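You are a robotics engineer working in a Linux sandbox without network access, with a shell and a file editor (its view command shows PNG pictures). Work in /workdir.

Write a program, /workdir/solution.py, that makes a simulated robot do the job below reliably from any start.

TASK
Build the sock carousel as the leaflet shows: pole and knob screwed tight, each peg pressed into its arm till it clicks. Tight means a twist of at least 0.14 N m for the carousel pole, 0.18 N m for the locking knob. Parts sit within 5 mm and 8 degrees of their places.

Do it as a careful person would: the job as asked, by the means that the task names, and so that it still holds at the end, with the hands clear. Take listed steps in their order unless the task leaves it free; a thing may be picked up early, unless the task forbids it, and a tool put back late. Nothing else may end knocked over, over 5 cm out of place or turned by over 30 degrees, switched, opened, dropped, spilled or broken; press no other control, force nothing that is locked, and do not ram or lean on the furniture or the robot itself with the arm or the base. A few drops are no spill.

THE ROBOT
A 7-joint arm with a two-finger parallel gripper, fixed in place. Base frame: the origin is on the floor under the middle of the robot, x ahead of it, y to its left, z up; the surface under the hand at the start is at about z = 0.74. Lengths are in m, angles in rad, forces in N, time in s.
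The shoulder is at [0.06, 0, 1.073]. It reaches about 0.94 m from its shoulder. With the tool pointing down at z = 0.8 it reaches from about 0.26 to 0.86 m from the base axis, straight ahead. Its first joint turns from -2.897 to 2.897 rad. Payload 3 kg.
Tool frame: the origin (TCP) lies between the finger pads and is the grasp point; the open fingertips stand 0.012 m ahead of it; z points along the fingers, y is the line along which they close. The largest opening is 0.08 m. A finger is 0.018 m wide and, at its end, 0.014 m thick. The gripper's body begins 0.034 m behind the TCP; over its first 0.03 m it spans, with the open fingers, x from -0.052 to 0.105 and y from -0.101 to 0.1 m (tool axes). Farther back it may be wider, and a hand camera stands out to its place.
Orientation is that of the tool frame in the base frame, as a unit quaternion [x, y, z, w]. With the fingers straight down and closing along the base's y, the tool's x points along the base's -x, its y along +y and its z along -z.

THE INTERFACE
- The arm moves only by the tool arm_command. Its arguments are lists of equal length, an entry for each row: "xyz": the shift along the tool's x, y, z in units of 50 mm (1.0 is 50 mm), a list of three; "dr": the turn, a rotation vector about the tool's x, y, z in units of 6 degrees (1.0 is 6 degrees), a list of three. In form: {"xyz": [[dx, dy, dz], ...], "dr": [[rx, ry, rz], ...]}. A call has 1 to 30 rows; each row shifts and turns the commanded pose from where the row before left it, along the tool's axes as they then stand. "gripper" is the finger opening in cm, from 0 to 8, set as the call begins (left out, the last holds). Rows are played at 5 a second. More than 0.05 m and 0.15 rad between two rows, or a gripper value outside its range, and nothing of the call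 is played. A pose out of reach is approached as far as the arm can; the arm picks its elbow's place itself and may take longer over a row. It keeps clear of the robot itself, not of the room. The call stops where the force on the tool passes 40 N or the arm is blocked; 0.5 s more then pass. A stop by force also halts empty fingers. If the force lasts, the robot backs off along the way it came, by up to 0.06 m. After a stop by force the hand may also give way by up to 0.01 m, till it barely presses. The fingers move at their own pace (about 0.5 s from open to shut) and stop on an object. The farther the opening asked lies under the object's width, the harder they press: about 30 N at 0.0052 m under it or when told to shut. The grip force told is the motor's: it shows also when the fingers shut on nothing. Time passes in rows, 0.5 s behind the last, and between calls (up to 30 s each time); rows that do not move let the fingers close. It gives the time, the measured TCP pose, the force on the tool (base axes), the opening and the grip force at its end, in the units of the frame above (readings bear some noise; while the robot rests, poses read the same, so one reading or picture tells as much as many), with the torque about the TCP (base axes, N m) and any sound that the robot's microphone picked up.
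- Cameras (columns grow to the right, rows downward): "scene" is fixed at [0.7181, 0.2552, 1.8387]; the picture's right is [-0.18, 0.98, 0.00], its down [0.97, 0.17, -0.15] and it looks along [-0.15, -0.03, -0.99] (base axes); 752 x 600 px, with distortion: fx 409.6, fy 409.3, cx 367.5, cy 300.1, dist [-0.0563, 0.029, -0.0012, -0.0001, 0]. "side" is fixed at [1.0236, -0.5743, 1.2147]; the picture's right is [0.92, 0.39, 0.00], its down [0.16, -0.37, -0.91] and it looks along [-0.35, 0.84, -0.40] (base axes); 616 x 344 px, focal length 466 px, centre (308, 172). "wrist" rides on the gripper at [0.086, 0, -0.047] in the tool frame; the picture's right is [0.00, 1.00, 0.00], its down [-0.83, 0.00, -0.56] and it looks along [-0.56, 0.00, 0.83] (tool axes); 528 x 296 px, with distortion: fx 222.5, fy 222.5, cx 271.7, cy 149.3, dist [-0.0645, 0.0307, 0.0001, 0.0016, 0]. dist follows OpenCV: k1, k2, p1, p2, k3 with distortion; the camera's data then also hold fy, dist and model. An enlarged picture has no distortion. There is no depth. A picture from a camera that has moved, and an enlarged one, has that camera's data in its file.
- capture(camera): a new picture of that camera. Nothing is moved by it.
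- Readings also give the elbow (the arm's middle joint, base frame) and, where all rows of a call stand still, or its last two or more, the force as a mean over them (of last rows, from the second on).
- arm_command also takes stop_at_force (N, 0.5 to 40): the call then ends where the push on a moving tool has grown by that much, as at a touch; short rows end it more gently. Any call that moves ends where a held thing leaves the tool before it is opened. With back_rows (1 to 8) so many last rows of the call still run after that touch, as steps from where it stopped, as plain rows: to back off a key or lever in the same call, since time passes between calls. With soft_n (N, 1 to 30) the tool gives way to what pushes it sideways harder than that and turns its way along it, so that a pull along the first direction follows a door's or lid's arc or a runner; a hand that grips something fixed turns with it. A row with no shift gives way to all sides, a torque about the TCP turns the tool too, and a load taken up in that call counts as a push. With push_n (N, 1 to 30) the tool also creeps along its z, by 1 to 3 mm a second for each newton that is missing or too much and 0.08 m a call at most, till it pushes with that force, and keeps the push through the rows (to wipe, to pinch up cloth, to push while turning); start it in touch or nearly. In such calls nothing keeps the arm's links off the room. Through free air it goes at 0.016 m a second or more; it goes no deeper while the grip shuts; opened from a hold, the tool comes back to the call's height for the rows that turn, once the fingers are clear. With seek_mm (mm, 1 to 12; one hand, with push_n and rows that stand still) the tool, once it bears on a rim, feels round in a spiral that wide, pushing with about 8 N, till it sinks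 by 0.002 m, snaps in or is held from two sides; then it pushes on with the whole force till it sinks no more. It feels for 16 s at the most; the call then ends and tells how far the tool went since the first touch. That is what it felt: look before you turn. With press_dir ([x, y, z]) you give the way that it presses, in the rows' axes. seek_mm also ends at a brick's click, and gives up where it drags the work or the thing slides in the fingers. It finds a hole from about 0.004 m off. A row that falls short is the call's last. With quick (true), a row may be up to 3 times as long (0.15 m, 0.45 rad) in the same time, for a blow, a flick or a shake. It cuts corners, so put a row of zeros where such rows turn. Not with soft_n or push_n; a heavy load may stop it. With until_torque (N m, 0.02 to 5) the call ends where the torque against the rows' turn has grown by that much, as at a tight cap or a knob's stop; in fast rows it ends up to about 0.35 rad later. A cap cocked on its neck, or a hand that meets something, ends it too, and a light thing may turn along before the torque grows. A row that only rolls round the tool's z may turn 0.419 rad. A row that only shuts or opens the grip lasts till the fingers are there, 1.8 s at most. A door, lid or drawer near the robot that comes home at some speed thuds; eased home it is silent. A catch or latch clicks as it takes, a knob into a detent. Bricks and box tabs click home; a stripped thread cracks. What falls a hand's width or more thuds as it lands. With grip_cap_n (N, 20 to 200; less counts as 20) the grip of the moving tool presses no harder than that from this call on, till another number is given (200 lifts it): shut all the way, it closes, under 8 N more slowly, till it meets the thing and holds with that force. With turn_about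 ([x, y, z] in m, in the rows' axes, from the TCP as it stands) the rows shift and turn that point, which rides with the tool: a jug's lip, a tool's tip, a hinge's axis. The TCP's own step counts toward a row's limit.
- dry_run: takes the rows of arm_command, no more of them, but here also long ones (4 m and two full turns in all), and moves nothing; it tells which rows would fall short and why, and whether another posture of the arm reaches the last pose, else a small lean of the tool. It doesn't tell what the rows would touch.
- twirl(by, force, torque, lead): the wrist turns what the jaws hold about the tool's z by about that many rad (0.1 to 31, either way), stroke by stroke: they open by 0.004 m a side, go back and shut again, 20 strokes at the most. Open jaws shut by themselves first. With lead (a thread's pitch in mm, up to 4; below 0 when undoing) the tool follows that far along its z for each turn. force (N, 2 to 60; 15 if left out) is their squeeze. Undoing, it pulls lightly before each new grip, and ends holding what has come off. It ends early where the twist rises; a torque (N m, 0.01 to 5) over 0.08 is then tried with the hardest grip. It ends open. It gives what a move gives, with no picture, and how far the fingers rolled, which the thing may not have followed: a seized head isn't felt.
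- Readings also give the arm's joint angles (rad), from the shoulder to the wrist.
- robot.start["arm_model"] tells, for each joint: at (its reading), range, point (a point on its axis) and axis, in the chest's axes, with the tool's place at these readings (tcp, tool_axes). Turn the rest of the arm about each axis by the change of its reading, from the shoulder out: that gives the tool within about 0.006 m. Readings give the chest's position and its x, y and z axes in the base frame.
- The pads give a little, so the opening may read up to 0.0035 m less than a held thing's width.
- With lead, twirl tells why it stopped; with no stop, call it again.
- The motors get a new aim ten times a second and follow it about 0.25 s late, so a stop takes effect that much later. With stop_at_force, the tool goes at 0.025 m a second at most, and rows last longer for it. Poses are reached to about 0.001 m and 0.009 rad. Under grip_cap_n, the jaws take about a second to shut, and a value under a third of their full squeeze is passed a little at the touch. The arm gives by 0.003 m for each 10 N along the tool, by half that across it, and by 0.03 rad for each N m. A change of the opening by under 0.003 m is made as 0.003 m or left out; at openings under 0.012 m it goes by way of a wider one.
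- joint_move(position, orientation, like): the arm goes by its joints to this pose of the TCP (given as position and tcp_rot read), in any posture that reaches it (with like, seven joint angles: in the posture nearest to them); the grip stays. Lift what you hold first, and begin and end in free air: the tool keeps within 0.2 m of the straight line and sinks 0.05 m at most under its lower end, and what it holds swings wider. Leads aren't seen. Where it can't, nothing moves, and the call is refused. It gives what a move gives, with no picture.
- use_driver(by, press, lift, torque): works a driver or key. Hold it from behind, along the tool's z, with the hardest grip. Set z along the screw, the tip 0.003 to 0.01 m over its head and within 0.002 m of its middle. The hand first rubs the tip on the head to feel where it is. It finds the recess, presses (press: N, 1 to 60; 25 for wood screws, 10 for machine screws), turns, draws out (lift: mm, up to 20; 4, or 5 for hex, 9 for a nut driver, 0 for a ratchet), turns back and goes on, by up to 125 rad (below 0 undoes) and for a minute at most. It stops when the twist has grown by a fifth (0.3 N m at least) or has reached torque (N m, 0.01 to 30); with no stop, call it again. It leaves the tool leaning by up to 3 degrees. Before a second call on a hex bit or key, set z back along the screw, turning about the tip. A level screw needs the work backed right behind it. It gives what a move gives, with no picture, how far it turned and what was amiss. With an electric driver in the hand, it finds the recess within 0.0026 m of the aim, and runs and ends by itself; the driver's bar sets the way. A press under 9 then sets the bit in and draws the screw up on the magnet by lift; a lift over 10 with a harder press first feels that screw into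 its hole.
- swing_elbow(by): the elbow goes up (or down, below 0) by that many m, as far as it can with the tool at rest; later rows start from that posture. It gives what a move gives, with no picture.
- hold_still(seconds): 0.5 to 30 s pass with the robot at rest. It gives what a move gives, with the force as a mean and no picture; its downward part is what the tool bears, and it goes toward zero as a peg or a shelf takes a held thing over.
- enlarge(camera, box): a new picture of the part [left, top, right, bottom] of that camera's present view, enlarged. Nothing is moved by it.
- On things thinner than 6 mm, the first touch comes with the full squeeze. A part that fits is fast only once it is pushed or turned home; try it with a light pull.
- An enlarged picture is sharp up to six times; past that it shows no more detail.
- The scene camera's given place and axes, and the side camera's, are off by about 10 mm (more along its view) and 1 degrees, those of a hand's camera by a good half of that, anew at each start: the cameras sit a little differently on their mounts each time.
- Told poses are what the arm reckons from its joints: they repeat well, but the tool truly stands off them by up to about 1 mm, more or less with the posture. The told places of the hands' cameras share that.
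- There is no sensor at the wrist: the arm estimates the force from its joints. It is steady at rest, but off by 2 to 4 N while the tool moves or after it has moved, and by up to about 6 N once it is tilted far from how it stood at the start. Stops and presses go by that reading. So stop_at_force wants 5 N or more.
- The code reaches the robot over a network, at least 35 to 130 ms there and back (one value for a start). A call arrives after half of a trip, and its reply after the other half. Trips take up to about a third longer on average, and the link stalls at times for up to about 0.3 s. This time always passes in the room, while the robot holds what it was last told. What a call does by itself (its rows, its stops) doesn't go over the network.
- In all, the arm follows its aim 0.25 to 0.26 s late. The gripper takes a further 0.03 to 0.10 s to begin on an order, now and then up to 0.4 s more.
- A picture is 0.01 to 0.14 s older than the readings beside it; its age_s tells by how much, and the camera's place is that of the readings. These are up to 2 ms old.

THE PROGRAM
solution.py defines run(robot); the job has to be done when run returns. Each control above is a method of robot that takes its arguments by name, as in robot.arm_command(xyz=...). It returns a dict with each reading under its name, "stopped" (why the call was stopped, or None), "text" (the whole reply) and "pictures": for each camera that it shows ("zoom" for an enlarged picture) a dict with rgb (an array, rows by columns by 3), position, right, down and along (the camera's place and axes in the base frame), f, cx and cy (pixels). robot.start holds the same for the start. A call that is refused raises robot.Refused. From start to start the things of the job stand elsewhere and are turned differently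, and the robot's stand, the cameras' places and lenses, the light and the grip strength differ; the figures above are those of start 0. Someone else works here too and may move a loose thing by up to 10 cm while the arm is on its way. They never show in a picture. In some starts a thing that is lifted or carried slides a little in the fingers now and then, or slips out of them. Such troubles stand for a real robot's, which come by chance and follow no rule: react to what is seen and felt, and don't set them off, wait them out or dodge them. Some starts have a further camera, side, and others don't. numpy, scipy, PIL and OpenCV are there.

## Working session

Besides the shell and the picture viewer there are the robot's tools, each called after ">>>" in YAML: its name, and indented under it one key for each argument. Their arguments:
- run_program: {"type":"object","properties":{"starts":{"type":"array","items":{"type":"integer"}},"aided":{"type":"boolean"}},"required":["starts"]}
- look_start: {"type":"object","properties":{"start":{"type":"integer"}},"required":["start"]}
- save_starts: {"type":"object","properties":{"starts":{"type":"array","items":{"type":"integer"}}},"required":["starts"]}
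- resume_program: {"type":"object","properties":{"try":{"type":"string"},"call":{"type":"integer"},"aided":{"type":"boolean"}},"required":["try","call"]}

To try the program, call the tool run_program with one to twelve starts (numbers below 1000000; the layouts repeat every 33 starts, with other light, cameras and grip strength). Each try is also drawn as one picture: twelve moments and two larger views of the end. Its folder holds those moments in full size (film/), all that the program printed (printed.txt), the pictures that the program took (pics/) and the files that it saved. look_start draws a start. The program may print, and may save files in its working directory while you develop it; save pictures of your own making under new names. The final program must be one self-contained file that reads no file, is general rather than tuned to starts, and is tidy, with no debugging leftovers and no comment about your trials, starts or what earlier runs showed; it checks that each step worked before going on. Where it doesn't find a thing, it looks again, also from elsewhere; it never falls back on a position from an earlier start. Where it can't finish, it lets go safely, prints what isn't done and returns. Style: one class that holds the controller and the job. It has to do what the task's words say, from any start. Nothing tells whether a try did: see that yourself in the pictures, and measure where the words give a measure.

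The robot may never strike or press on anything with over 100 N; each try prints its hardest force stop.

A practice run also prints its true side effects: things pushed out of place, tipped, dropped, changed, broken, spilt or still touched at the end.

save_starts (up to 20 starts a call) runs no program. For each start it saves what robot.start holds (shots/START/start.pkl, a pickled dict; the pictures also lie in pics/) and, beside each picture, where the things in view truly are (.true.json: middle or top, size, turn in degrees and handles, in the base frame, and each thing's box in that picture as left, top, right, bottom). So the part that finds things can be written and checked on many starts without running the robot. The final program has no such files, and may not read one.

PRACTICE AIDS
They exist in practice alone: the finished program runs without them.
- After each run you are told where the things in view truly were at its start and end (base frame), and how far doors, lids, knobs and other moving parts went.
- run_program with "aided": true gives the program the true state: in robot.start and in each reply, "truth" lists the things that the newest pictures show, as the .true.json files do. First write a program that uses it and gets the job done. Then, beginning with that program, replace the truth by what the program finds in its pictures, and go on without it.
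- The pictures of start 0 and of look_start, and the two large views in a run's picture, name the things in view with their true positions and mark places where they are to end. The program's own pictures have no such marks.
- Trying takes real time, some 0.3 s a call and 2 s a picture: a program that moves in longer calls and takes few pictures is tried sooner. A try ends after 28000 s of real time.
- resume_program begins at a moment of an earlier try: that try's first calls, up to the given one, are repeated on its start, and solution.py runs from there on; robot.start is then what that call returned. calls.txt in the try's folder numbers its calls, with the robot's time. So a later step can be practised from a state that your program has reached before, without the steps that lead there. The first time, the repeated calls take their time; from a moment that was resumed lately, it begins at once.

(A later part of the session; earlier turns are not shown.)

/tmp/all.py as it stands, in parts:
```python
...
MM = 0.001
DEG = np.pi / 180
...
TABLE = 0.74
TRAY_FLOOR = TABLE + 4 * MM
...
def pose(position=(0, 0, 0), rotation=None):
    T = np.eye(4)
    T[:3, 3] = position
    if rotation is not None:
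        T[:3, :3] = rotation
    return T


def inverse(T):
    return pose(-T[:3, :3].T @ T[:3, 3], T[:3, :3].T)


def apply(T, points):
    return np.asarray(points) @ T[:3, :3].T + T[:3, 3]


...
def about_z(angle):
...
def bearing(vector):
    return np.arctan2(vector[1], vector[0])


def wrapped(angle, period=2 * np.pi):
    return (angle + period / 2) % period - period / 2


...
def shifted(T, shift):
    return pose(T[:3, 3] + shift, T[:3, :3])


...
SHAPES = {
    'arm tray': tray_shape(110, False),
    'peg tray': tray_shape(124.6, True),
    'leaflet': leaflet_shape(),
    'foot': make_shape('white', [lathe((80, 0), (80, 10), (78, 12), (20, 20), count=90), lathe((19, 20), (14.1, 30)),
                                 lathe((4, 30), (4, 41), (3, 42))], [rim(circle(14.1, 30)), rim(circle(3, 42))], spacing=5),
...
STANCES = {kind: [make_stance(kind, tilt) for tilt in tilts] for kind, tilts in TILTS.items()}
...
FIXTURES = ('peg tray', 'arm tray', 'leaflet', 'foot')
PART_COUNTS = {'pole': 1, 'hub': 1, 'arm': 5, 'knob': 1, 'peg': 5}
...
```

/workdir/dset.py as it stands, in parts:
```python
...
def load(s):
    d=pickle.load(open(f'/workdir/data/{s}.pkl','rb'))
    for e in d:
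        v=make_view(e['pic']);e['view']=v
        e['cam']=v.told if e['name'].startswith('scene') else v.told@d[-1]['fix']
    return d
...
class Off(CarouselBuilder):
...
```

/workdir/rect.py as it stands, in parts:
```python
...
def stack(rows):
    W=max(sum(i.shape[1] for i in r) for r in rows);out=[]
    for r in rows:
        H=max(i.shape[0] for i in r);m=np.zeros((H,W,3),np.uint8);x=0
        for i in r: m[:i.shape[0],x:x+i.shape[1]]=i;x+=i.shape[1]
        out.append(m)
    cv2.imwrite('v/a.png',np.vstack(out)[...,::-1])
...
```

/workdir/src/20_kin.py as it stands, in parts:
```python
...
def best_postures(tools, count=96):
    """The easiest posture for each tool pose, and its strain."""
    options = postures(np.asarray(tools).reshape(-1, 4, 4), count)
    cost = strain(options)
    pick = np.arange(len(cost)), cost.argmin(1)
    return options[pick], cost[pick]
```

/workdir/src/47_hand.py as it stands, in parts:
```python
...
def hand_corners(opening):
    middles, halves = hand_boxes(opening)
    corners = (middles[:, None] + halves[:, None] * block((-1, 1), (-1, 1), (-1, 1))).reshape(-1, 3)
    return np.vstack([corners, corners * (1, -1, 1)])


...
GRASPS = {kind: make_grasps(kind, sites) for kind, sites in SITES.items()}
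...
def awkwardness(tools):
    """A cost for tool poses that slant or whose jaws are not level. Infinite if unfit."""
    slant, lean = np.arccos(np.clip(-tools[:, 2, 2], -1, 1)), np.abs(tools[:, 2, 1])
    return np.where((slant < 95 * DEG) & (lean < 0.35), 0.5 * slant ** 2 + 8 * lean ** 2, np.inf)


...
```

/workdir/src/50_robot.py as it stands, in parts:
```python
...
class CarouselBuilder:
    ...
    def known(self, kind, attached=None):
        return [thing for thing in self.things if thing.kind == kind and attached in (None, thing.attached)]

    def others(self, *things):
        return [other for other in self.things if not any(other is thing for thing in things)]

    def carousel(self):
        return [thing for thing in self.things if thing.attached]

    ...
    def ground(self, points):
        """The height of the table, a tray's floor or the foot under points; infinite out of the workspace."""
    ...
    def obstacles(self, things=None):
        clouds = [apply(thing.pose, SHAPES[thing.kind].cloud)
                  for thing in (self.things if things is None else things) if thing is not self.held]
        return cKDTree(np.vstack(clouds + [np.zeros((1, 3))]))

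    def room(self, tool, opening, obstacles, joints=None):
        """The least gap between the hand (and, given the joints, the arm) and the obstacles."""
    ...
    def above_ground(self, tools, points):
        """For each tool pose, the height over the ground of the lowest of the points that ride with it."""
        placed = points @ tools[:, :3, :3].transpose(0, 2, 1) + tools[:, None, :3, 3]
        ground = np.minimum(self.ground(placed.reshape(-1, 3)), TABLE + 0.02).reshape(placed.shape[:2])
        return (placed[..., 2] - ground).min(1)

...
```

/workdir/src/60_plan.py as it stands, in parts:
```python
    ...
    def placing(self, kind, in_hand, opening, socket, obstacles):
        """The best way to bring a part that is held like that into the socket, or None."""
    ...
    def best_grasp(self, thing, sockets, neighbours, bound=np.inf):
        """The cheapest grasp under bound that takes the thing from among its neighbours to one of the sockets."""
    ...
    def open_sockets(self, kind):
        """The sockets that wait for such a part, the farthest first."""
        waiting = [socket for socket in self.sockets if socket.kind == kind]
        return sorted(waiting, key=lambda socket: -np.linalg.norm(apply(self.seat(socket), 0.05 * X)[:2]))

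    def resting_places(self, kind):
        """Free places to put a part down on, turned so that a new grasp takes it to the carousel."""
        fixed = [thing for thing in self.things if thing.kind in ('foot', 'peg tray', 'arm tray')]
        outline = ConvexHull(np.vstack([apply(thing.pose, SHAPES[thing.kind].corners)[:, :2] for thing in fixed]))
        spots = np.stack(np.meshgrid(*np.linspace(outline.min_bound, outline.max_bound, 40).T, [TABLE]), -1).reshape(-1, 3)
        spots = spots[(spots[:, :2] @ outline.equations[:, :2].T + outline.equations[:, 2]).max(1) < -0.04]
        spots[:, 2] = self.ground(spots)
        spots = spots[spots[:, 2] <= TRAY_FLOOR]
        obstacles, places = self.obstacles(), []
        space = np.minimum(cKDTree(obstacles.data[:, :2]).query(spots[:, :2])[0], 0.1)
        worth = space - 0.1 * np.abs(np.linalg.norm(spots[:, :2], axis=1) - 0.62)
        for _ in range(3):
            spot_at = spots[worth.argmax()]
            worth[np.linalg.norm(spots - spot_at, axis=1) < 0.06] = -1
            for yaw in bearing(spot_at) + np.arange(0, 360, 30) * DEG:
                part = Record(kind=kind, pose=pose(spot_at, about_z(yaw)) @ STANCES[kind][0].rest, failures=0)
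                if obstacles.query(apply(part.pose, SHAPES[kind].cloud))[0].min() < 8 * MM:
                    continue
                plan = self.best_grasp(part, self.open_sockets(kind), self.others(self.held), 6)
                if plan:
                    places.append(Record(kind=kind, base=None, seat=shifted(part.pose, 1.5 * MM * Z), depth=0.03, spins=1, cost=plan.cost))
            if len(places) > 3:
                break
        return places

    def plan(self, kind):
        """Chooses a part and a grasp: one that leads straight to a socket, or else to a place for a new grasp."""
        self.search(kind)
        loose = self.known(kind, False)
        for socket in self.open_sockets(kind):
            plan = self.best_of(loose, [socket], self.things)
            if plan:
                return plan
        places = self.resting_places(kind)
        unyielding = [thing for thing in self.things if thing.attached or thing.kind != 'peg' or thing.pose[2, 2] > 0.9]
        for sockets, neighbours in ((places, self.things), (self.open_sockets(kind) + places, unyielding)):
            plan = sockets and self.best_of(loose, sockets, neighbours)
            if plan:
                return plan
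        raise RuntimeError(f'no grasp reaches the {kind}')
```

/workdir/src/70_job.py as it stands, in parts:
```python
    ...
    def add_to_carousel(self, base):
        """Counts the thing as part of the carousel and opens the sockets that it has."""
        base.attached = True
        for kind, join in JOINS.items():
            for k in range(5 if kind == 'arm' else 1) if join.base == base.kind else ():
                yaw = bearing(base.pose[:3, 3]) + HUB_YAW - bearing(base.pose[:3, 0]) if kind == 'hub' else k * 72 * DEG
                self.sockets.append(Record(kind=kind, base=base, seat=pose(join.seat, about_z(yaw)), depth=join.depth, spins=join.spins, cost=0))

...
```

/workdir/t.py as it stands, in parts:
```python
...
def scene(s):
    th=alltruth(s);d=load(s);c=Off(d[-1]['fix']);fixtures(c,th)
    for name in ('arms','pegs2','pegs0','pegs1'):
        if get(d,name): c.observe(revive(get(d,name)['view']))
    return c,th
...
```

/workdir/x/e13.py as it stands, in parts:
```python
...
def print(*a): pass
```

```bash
            guess = centre @ pose(rotation=about_z(spin)) @ inverse(centre)
            for thing, T in zip(parts, poses):
                thing.pose = guess @ T
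            result = self.fit([thing for thing in parts if thing.kind in ('foot', 'hub', 'arm')], [view], (6, 6, 0.3), 0.01, 4, 15, centre)
            if best is None or result.match > best[0]:
                best = result.match, result.motion @ guess
        for thing, T in zip(parts, poses):
            thing.pose = best[1] @ T if best[0] > 0.4 else T

    # ------------------------------------------------------------ fastening

    def reach_over(self, thing, height, opening, pitches=(0,), stroke=0.0):
        """Goes to near a point on the thing's axis, looks, and returns the tool's pose for that point."""
        point = thing.pose[:3, 3] + height * Z
        tools = [[pose(point, facing_down(azimuth - part * stroke, pitch * DEG)) for part in (0, 0.5, 1)]
                 for azimuth in np.arange(0, 360, 15) * DEG for pitch in pitches]
        nearness = [0.03 * np.linalg.norm(turn_between(self.aim, path[0])) ** 2 for path in tools]
        k = self.easiest([[shifted(T, 0.02 * Z) for T in path] for path in tools], opening, self.obstacles(self.others(thing)), nearness)[1]
        if k is None:
            raise RuntimeError(f'the {thing.kind} is out of reach')
        self.grip(opening)
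        self.travel(nudged(tools[k][0], (0, 0, -RETREAT, 0, 0, 0)))
        return tools[k][0][:3, :3]

    def measure(self, thing, height):
        """Refits a part of the carousel that is being screwed down. Returns how high it stands over the table."""
        view = self.look(thing.pose[:3, 3] + height * Z, 0.06)
        for slack in (2, 7):
            result = self.fit([thing], [view], (slack, slack, 2.5), 0.01, 0.01, 2 * slack)
            if result.match > 0.55:
                for part in self.carousel():
                    part.pose = shifted(part.pose, result.values[:3] * (1, 1, part is thing))
                return thing.pose[2, 3] - TABLE
        self.locate_carousel()
        raise RuntimeError(f'the {thing.kind} is not seen on the carousel')

    def twirl(self, thing, height, opening, **options):
        """Spins a part down its thread from above. Returns how far the fingers rolled and whether it turned tight."""
        axes = self.reach_over(thing, height, opening)
        self.measure(thing, height)
        goal = pose(thing.pose[:3, 3] + height * Z, axes)
        self.settle(shifted(goal, 0.025 * Z))
        if self.lower(goal, 0) > 3 * MM:
            raise RuntimeError(f'the fingers do not get round the {thing.kind}')
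        self.settle(goal)
        reply = self.note(self.robot.twirl(lead=THREAD_PITCH, **options))
        self.aim = self.tool
        thing.pose = shifted(thing.pose, (self.tool[2, 3] - goal[2, 3]) * Z)
        self.grip(opening)
        self.move(shifted(self.aim, RETREAT * Z))
        return reply['fingers rolled'], 'rose to the torque' in reply['text']

    def screw_pole(self, pole):
        """Spins the pole down by its spindle to just short of the thread's end and tightens it by its collar."""
        for _ in range(5):
            if pole.turns > 0.2:
                rolled, _ = self.twirl(pole, 0.152, 0.026, by=2 * np.pi * (pole.turns - 0.1), force=15)
                pole.turns = 0
            if self.tighten_pole(pole):
                pole.pose[2, 3] = TABLE + 30 * MM
                return
            pole.turns = (self.measure(pole, 0.119) - 30.5 * MM) / (THREAD_PITCH * MM)
        raise RuntimeError('the pole does not turn tight')

    def tighten_pole(self, pole, stroke=60 * DEG, step=3 * DEG):
        """One stroke about the pole with a slanted grip on its collar. Returns whether the twist rose well above the bare hand's."""
        axes = self.reach_over(pole, 0.119, 0.05, (50, 55), stroke + 4 * step)
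        self.measure(pole, 0.119)
        centre = pole.pose[:3, 3] + 0.119 * Z
        self.move(nudged(pose(centre, axes), (0, 0, -2 * MM, 0, 0, 0)), step=0.01, stop_at_force=9)
        twists, tight = [], False
        for count in range(1, int(stroke / step) + 5):
            self.move(nudged(pose(centre, about_z(-count * step) @ axes), (0, 0, -2 * MM, 0, 0, 0)))
            twists.append(self.reply['wrist_torque'][2])
            if count == 4:
                self.grip(0)
            tight = count >= 8 and np.mean(twists[-4:]) > np.mean(twists[:4]) + 0.22
            if tight:
                break
        self.grip(0.05)
        self.move(nudged(self.aim, (0, 0, -RETREAT, 0, 0, 0)))
        return tight

    def screw_knob(self, knob):
        """Spins the knob down until it turns no further at well over the twist that is asked for."""
        for _ in range(6):
            rolled, tight = self.twirl(knob, 0.019, 0.052, by=min(31, 2 * np.pi * knob.turns + 1.5), force=12, torque=0.3)
            knob.turns = max(0.0, knob.turns - abs(rolled) / (2 * np.pi))
            if tight and knob.turns < 0.5:
                for arm in self.known('arm', True):
                    arm.pose = pose(arm.pose[:3, 3] * (1, 1, 0) + (TABLE + 156.8 * MM) * Z, about_z(bearing(arm.pose[:3, 0])) @ turn(1.5 * DEG * Y))
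                self.locate_carousel()
                return
        raise RuntimeError('the knob does not turn tight')

    def press_peg(self, peg):
        """Presses the peg down with the shut fingertips till it clicks."""
        clicks = self.clicks
        axes = self.reach_over(peg, 0.072, 0, (0, 15, -15, 30, -30))
        head = apply(peg.pose, 0.06 * Z)
        goal = pose(head - 0.012 * axes[:, 2], axes)
        self.settle(shifted(goal, 0.01 * Z))
        self.lower(goal, 0.02)
        for _ in range(16):
            if self.clicks > clicks or self.reply['wrist_force'][2] > 30:
                break
            self.move(shifted(self.aim, -1.5 * MM * Z))
        self.move(shifted(self.aim, 0.04 * Z), step=0.01)
        if self.clicks == clicks:
            raise RuntimeError('the peg does not click')

    # ------------------------------------------------------------ the whole job

    def persist(self, step, *arguments, tries=8):
        """Runs a step, and again after backing off where it goes wrong."""
        for remaining in reversed(range(tries)):
            try:
                return step(*arguments)
            except (RuntimeError, self.robot.Refused) as error:
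                if not remaining:
                    raise RuntimeError(error)

    def build(self):
        fastenings = {'pole': self.screw_pole, 'knob': self.screw_knob, 'peg': self.press_peg}
        try:
            self.persist(self.survey, tries=3)
            for kind, count in PART_COUNTS.items():
                for _ in range(count):
                    part = self.persist(self.attach, kind)
                    part.turns = THREAD_TURNS.get(kind)
                    if kind in fastenings:
                        self.persist(fastenings[kind], part, tries=3)
            print('The carousel is built.')
        except RuntimeError as error:
            print(f'The carousel is not finished: {error}.')
        self.follow([shifted(self.aim, 0.08 * Z)])
E
python - <<'E'
p='/workdir/src/50_robot.py';s=open(p).read()
s=s.replace("THREAD_PITCH = 1.25\n","THREAD_PITCH, THREAD_TURNS = 1.25, {'pole': 4, 'knob': 6}\nHUB_YAW = 44 * DEG  # from straight away from the robot to a slot\n")
open(p,'w').write(s)
p='/workdir/dset.py';s=open(p).read()
s=s.replace("self.things=[];self.held=None;","self.things=[];self.sockets=[];self.held=None;self.aim=pose((.5,.3,1.1),facing_down(np.pi));self.wide=Record(f=222.5,centre=np.array([271.,149]),size=np.array([528,296]));")
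s=s.replace("fitted=True,views=[]","attached=False,view=None")
open(p,'w').write(s)
E
cat > t.py <<'E'
from dset import *
def scene(s):
    th=alltruth(s);d=load(s);c=Off(d[-1]['fix']);fixtures(c,th)
    for name in ('arms','pegs2','pegs0','pegs1'):
        if get(d,name): c.observe(revive(get(d,name)['view']))
    return c,th
def desc(p,pl):
    T=p.path[0];G=inverse(p.in_hand)
    return 'c%.1f sl%d/%d w%d+%d%s'%(p.cost,np.arccos(-T[2,2])/DEG,np.arccos(-pl.tool[2,2])/DEG,p.width/MM,round((p.opening-p.width)/MM),'' if len(p.path)==2 else ' x%d'%len(p.path))
if __name__=='__main__':
  for s in map(int,sys.argv[1:]):
    c,th=scene(s);out=[str([len(c.known(k)) for k in PART_COUNTS])+' '+' '.join(compare(t.kind,t.pose,th)[0] for t in c.things if t.kind not in FIXTURES and compare(t.kind,t.pose,th)[1]>5)];c.add_to_carousel(c.known('foot')[0]);t0=time.time()
    c.search=lambda k:None
    for kind,n in PART_COUNTS.items():
        o=[]
        for _ in range(min(n,len(c.known(kind)))):
            try:
                for tr in range(3):
                    p=c.plan(kind);t=p.thing;t.in_hand=p.in_hand;t.width=p.width;c.held=t;pl=c.first_placing([p.socket]);c.held=None
                    o.append(desc(p,pl)+('' if p.socket.base else ' STAGE'));t.pose=pl.seat.copy()
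                    if p.socket.base: break
            except RuntimeError as e: o.append('NONE');break
            if kind=='pole': t.pose=pose(t.pose[:3,3]-.005*Z)
            if kind=='peg': t.pose[2,3]-=.0145
            c.sockets=[k for k in c.sockets if k is not p.socket];c.add_to_carousel(t)
        out.append(kind+': '+', '.join(o if kind!='arm' or 'NONE' in o or 'STAGE' in str(o) else [max(o)]))
    print(s,'%.0fs'%(time.time()-t0),' | '.join(out),flush=True)
E
(python t.py 4 5 6 7 > /tmp/b.txt 2>&1 &) ; sleep 3; timeout 500 python t.py 0 1 2 3; sleep 10; cat /tmp/b.txt
```

```text
Traceback (most recent call last):
  File "/workdir/t.py", line 19, in <module>
    p=c.plan(kind);t=p.thing;t.in_hand=p.in_hand;t.width=p.width;c.held=t;pl=c.first_placing([p.socket]);c.held=None
  File "/tmp/all.py", line 1281, in plan
    places = self.resting_places(kind)
  File "/tmp/all.py", line 1266, in resting_places
    plan = self.best_grasp(part, self.open_sockets(kind), self.others(self.held), 6)
  File "/tmp/all.py", line 1218, in best_grasp
    key = in_hand[:3, 2 if min(socket.spins for socket in sockets) > 5 else 0:].round(4).tobytes()
                           ~~~^^^^^^^^^^^^^^^^^^^^^^^^^^^^^^^^^^^^
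ValueError: min() iterable argument is empty
```

```bash
cd /workdir; sleep 20; cat /tmp/b.txt; pkill -f t.py; cat > t2.py <<'E'
from t import *
import cProfile,pstats
print({k:len(g.costs) for k,g in GRASPS.items()})
c,th=scene(0);c.add_to_carousel(c.known('foot')[0]);p=c.known('pole')[0];print(p.pose,c.known('foot')[0].pose[:3,3])
g=GRASPS['pole'];tools=p.pose@g.tools;a=awkwardness(tools);ok=np.isfinite(a);print(ok.sum());ok&=c.above_ground(tools,hand_corners(.027))>.0007;print(ok.sum());j,st=best_postures(tools[ok]);print(np.isfinite(st).sum())
S=c.sockets[0];ob=c.obstacles(c.others(p))
for k in np.flatnonzero(ok)[np.argsort(st+a[ok])][:200:12]:
    G=g.tools[k];pl=c.placing('pole',inverse(G),.032,S,ob)
    print(G[:3,3]*1e3,'pitch',round(np.arctan2(G[:2,2]@G[:2,0]*np.sign(1)/max(np.linalg.norm(G[:2,0]),1e-9),-G[2,2])/DEG),'slant',round(np.arccos(-tools[k,2,2])/DEG),'st %.2f'%best_postures(tools[k])[1][0],'room %.1f'%(c.room(tools[k],.03,c.obstacles())*1e3),pl and pl.cost)
E
python t2.py
```

```text
{'pole': 9168, 'hub': 2664, 'arm': 260, 'knob': 1368, 'peg': 7920}
[[ 0.026  -0.5322  0.8462  0.8507]
 [ 0.0164  0.8466  0.5319  0.0786]
 [-0.9995  0.      0.0308  0.7584]
 [ 0.      0.      0.      1.    ]] [0.609 0.243 0.74 ]
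1170
678
35
[-9.1763  0.     42.5412] pitch 105 slant 17 st 0.03 room 4.0 None
[-7.9469  2.1294 40.25  ] pitch -120 slant 35 st 0.07 room 4.0 None
[-4.8296  0.     43.7059] pitch -105 slant 17 st 0.92 room 4.0 None
[ -9.1763  -2.4588 137.    ] pitch 90 slant 15 st inf room 6.9 2.921508655727025
[ -7.5   0.  137. ] pitch 90 slant 2 st inf room 6.1 2.925756097011706
[  0.   0. 137.] pitch 75 slant 13 st inf room -2.5 2.475266826583023
[ -9.1763   0.     154.4588] pitch -75 slant 13 st inf room 6.7 2.4995614402439754
[ -5.   0. 152.] pitch -90 slant 2 st inf room 3.8 2.9557806162840996
[ -2.4148   0.647  152.    ] pitch -90 slant 15 st inf room -1.2 2.960402968140955
[ -6.2739   1.6811 155.75  ] pitch 60 slant 32 st inf room -8.6 0.6302957933333321
[ -2.1651   0.     153.25  ] pitch 60 slant 28 st inf room -6.2 0.6322077764041136
[ -7.2444  -1.9411 152.    ] pitch 90 slant 15 st inf room 0.0 2.9290649208275563
[ -5.   0. 152.] pitch 90 slant 2 st inf room 3.8 2.9254162817208065
[ -8.3165   2.2284 156.0149] pitch 65 slant 27 st inf room -3.7 0.7364895681737699
[-5.  0. 95.] pitch -90 slant 2 st inf room 4.0 3.022686682865751
[ -9.1763   0.     149.5412] pitch -105 slant 17 st inf room 6.2 None
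[ -4.6651   1.25   150.7059] pitch -105 slant 22 st inf room 0.1 None
```

```bash
cd /workdir; python - <<'E'
p='src/60_plan.py';s=open(p).read()
a=s.index("    def resting_places");b=s.index("    def plan(")
s=s[:a]+'''    def resting_places(self, thing):
        """Free places to put a part down on, turned so that a new grasp takes it to the carousel."""
        fixed = [other for other in self.things if other.kind in ('foot', 'peg tray', 'arm tray')]
        outline = ConvexHull(np.vstack([apply(other.pose, SHAPES[other.kind].corners)[:, :2] for other in fixed]))
        spots = np.stack(np.meshgrid(*np.linspace(outline.min_bound, outline.max_bound, 60).T, [TABLE]), -1).reshape(-1, 3)
        spots[:, 2] = self.ground(spots)
        spots = spots[spots[:, 2] <= TRAY_FLOOR]
        neighbours, places = self.others(thing), []
        taken = cKDTree(self.obstacles(neighbours).data[::2, :2])
        for yaw in np.arange(0, 360, 30) * DEG:
            turned = pose(rotation=about_z(yaw)) @ STANCES[thing.kind][0].rest
            cloud = SHAPES[thing.kind].cloud
            covers = spots[:, None, :2] + apply(turned, cloud[::len(cloud) // 40])[:, :2]
            space = taken.query(covers, distance_upper_bound=0.05)[0].min(1).clip(0, 0.05)
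            inside = (covers @ outline.equations[:, :2].T + outline.equations[:, 2]).max((1, 2)) < 0
            worth = np.where(inside & (space > 8 * MM), space, -1) - 0.1 * np.abs(np.linalg.norm(spots[:, :2], axis=1) - 0.65)
            worth -= 0.02 * np.linalg.norm(spots - thing.pose[:3, 3], axis=1)
            part = Record(kind=thing.kind, pose=shifted(turned, spots[worth.argmax()]), failures=0)
            plan = worth.max() > -0.5 and self.best_grasp(part, self.open_sockets(thing.kind), neighbours, 6)
            if plan:
                places.append(Record(kind=thing.kind, base=None, seat=shifted(part.pose, 1.5 * MM * Z), depth=0.03, spins=1, cost=plan.cost))
        return sorted(places, key=lambda place: place.cost)

'''+s[b:]
s=s.replace("self.resting_places(kind)","self.resting_places(loose[0])")
open(p,'w').write(s)
p='src/70_job.py';s=open(p).read()
s=s.replace("self.resting_places(kind)","self.resting_places(self.held)")
open(p,'w').write(s)
p='t.py';s=open(p).read()
s=s.replace("        o=[]\n","        o=[];t1=time.time()\n        if not c.open_sockets(kind): break\n").replace("out.append(kind+': '","out.append(kind+' %.0fs: '%(time.time()-t1)")
open(p,'w').write(s)
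E
(timeout 500 python t.py 4 5 6 7 > /tmp/b.txt 2>&1 &) ; sleep 3; timeout 500 python t.py 0 1 2 3; sleep 10; cat /tmp/b.txt
```

```text
0 60s [1, 0, 5, 1, 5]  | pole 60s: c2.4 sl16/16 w22+14 STAGE, c1.0 sl23/65 w12+14 | hub 0s: 
1 95s [1, 1, 5, 1, 5]  | pole 2s: c4.7 sl1/89 w22+14 | hub 2s: c0.8 sl0/0 w24+14 | arm 2s: c0.6 sl0/0 w7+14 | knob 1s: c0.5 sl0/0 w38+14 | peg 89s: c0.4 sl0/0 w22+14, c0.6 sl0/0 w22+14, NONE
2 63s [1, 1, 5, 1, 5]  | pole 3s: c3.2 sl19/75 w22+14 | hub 1s: c0.8 sl0/0 w24+14 | arm 2s: c0.5 sl0/0 w7+14 | knob 1s: c0.9 sl14/15 w38+14 | peg 56s: c0.7 sl0/0 w22+14, c0.7 sl0/0 w22+14, c2.6 sl6/89 w22+14, NONE
3 52s [1, 1, 5, 1, 5]  | pole 5s: c1.5 sl27/59 w22+14 | hub 2s: c0.8 sl0/0 w24+14 | arm 2s: c0.6 sl14/15 w7+14 | knob 1s: c0.4 sl0/0 w38+14 | peg 42s: c0.4 sl0/0 w22+14, c0.4 sl0/0 w22+14, c1.2 sl36/45 w22+14, c1.2 sl33/50 w22+14, c5.2 sl7/7 w60+14 STAGE, c2.2 sl7/89 w22+14
4 87s [1, 1, 5, 1, 5] peg d[-1, 1, -7] t84/90 | pole 6s: c1.7 sl27/59 w22+14 | hub 2s: c0.8 sl0/0 w24+14 | arm 2s: c0.7 sl0/0 w7+14 | knob 1s: c0.5 sl0/0 w38+14 | peg 77s: c0.4 sl0/0 w22+14, c0.5 sl14/15 w22+14, c2.4 sl2/89 w22+14, c5.7 sl5/7 w11+14 x4 STAGE, c3.0 sl7/89 w22+14, NONE
5 74s [1, 1, 5, 1, 5]  | pole 3s: c1.2 sl40/39 w12+14 | hub 1s: c0.8 sl0/0 w24+14 | arm 2s: c0.5 sl0/0 w7+14 | knob 1s: c0.9 sl15/15 w38+14 | peg 67s: c0.8 sl0/0 w22+14, c0.8 sl0/0 w22+14, c3.2 sl5/89 w22+14, NONE
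6 114s [1, 1, 5, 1, 5]  | pole 3s: c3.7 sl1/89 w12+14 | hub 2s: c0.8 sl0/0 w24+14 | arm 2s: c0.6 sl0/0 w7+14 | knob 1s: c0.5 sl0/0 w38+14 | peg 106s: c0.9 sl15/15 w22+14, c0.9 sl0/0 w22+14, c1.4 sl27/55 w22+14, c3.9 sl19/22 w11+14 STAGE, c2.6 sl16/75 w22+14, c4.3 sl24/22 w11+14 STAGE, c1.6 sl6/75 w22+14
```

```bash
cd /workdir; cat /tmp/b.txt | tail -1; cat > t2.py <<'E'
from t import *
import os
if not os.path.exists('data/scenes.pkl'):
    S={}
    for s in range(20):
        c,th=scene(s)
        for t in c.things: t.view=None
        S[s]=c.things;print(s,[len(c.known(k)) for k in PART_COUNTS],end='; ')
    pickle.dump(S,open('data/scenes.pkl','wb'))
S=pickle.load(open('data/scenes.pkl','rb'));print()
for s in range(20):
    c=Off();c.things=[t for t in S[s] if t.kind in FIXTURES or t.kind=='peg' and t.pose[2,2]<.9];tray=c.known('peg tray')[0].pose;g=GRASPS['peg'];o=[]
    for p in c.known('peg'):
        L=inverse(tray)@p.pose;m=apply(L,(0,0,.052))/MM
        tools=p.pose@g.tools;a=awkwardness(tools);ok=np.isfinite(a)
        for w in np.unique(g.widths): ok[g.widths==w]&=c.above_ground(tools[g.widths==w],hand_corners(w+.005))>.0007
        n1=ok.sum();ok[ok]=np.isfinite(best_postures(tools[ok],64)[1]);n2=ok.sum();ob=c.obstacles()
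        ok[ok]=[c.room(T,w+.005,ob)>.0005 for T,w in zip(tools[ok],g.widths[ok])]
        o.append('r%.2f head(%d,%d,%d) dir%d/%d: %d>%d>%d(h%d)'%(np.hypot(*p.pose[:2,3]),*m,bearing(L[:3,2])/DEG,wrapped(bearing(p.pose[:3,2])-bearing(p.pose[:3,3]))/DEG,n1,n2,ok.sum(),(ok&(g.widths==.022)).sum()))
    print(s,' | '.join(o))
E
python t2.py
```

```text
6 114s [1, 1, 5, 1, 5]  | pole 3s: c3.7 sl1/89 w12+14 | hub 2s: c0.8 sl0/0 w24+14 | arm 2s: c0.6 sl0/0 w7+14 | knob 1s: c0.5 sl0/0 w38+14 | peg 106s: c0.9 sl15/15 w22+14, c0.9 sl0/0 w22+14, c1.4 sl27/55 w22+14, c3.9 sl19/22 w11+14 STAGE, c2.6 sl16/75 w22+14, c4.3 sl24/22 w11+14 STAGE, c1.6 sl6/75 w22+14
0 [1, 0, 5, 1, 5]; 1 [1, 1, 5, 1, 5]; 2 [1, 1, 5, 1, 5]; 3 [1, 1, 5, 1, 5]; 4 [1, 1, 5, 1, 5]; 5 [1, 1, 5, 1, 5]; 6 [1, 1, 5, 1, 5]; 7 [1, 1, 5, 1, 5]; 8 [1, 1, 5, 1, 5]; 9 [1, 1, 5, 1, 5]; 10 [0, 1, 5, 1, 5]; 11 [1, 1, 5, 1, 5]; 12 [1, 1, 5, 1, 5]; 13 [1, 1, 5, 1, 5]; 14 [1, 1, 5, 1, 5]; 15 [1, 1, 5, 1, 5]; 16 [1, 1, 5, 1, 5]; 17 [1, 1, 5, 1, 5]; 18 [1, 1, 5, 1, 5]; 19 [1, 1, 5, 1, 5]; 
0 r0.98 head(55,40,17) dir-166/155: 116>9>0(h0) | r0.91 head(72,8,17) dir111/76: 136>0>0(h0) | r0.88 head(59,-89,16) dir-83/-119: 117>60>0(h0)
1 r0.83 head(107,-6,16) dir4/-48: 95>33>0(h0) | r0.75 head(5,-83,14) dir-40/-96: 55>55>0(h0) | r0.73 head(0,-104,15) dir143/95: 81>81>0(h0)
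2 r0.85 head(53,-65,17) dir-168/158: 143>105>0(h0) | r0.85 head(1,-5,15) dir-145/175: 95>74>26(h8) | r0.82 head(7,-70,16) dir-136/-172: 118>103>2(h0)
3 r0.65 head(83,-20,17) dir115/63: 141>141>41(h40) | r0.62 head(88,-66,16) dir-9/-68: 112>112>0(h0) | r0.70 head(34,49,15) dir-13/-80: 83>83>81(h58)
4 r0.76 head(110,-81,15) dir176/145: 193>185>39(h0) | r0.78 head(110,-28,19) dir165/132: 416>389>130(h9) | r0.70 head(64,-81,15) dir150/118: 78>78>0(h0)
5 r0.81 head(-6,-74,16) dir-79/-121: 117>113>37(h14) | r0.82 head(84,-66,16) dir4/-32: 158>86>0(h0) | r0.83 head(108,-121,15) dir-36/-71: 78>35>0(h0)
6 r0.86 head(35,99,15) dir90/36: 129>22>19(h3) | r0.87 head(129,35,19) dir1/-50: 263>31>10(h0) | r0.83 head(-8,0,17) dir-87/-143: 140>107>79(h42)
7 r0.78 head(109,6,17) dir72/28: 178>107>11(h2) | r0.83 head(108,70,17) dir74/28: 180>72>14(h8) | r0.74 head(63,-129,17) dir-179/142: 214>209>0(h0)
8 r0.84 head(96,21,17) dir97/62: 148>62>9(h8) | r0.82 head(46,34,16) dir-26/-70: 109>69>65(h29) | r0.86 head(104,-69,16) dir-104/-140: 154>93>4(h3)
9 r0.81 head(39,80,18) dir169/116: 154>140>132(h94) | r0.65 head(-18,-84,16) dir-179/131: 95>95>0(h0) | r0.83 head(179,95,11) dir57/8: 81>30>25(h5)
10 r0.86 head(87,-15,16) dir-26/-86: 119>8>0(h0) | r0.83 head(130,-54,19) dir-8/-64: 228>86>0(h0)
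11 r0.83 head(25,29,17) dir-155/164: 135>114>100(h57) | r0.81 head(81,86,17) dir19/-24: 141>69>36(h4) | r0.78 head(71,-36,17) dir126/94: 162>162>37(h33)
12 r0.90 head(105,-44,15) dir-109/-146: 170>68>4(h2) | r0.78 head(63,-21,15) dir16/-22: 66>43>0(h0) | r0.86 head(187,-76,11) dir6/-25: 75>15>0(h0)
13 r0.89 head(103,71,15) dir75/37: 136>6>3(h0) | r0.80 head(58,-155,22) dir-103/-134: 334>295>103(h103) | r0.77 head(64,-68,16) dir1/-34: 98>67>0(h0)
14 r0.83 head(96,107,17) dir108/52: 182>84>8(h2) | r0.81 head(15,56,17) dir-71/-135: 170>148>136(h74) | r0.74 head(8,-2,17) dir-55/-118: 196>196>135(h38)
15 r0.94 head(94,-7,18) dir-85/-133: 185>30>5(h5) | r0.83 head(153,-115,10) dir18/-21: 41>15>0(h0) | r0.79 head(74,-109,18) dir98/58: 397>306>54(h0)
16 r0.79 head(141,32,15) dir-2/-56: 180>124>41(h11) | r0.68 head(68,-98,16) dir-55/-108: 95>95>0(h0) | r0.80 head(158,-29,12) dir-66/-117: 93>91>28(h18)
17 r0.86 head(136,-57,10) dir-84/-120: 16>14>0(h0) | r0.75 head(-13,-41,16) dir-77/-121: 102>102>57(h19)
18 r0.75 head(22,44,17) dir30/-10: 136>95>91(h47) | r0.95 head(190,68,11) dir-56/-94: 86>0>0(h0) | r0.66 head(15,-115,19) dir62/33: 282>280>0(h0)
19 r0.83 head(31,97,16) dir120/62: 112>62>59(h21) | r0.69 head(66,-59,15) dir57/5: 100>92>19(h19) | r0.70 head(136,-138,13) dir-15/-63: 111>111>17(h17)
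```

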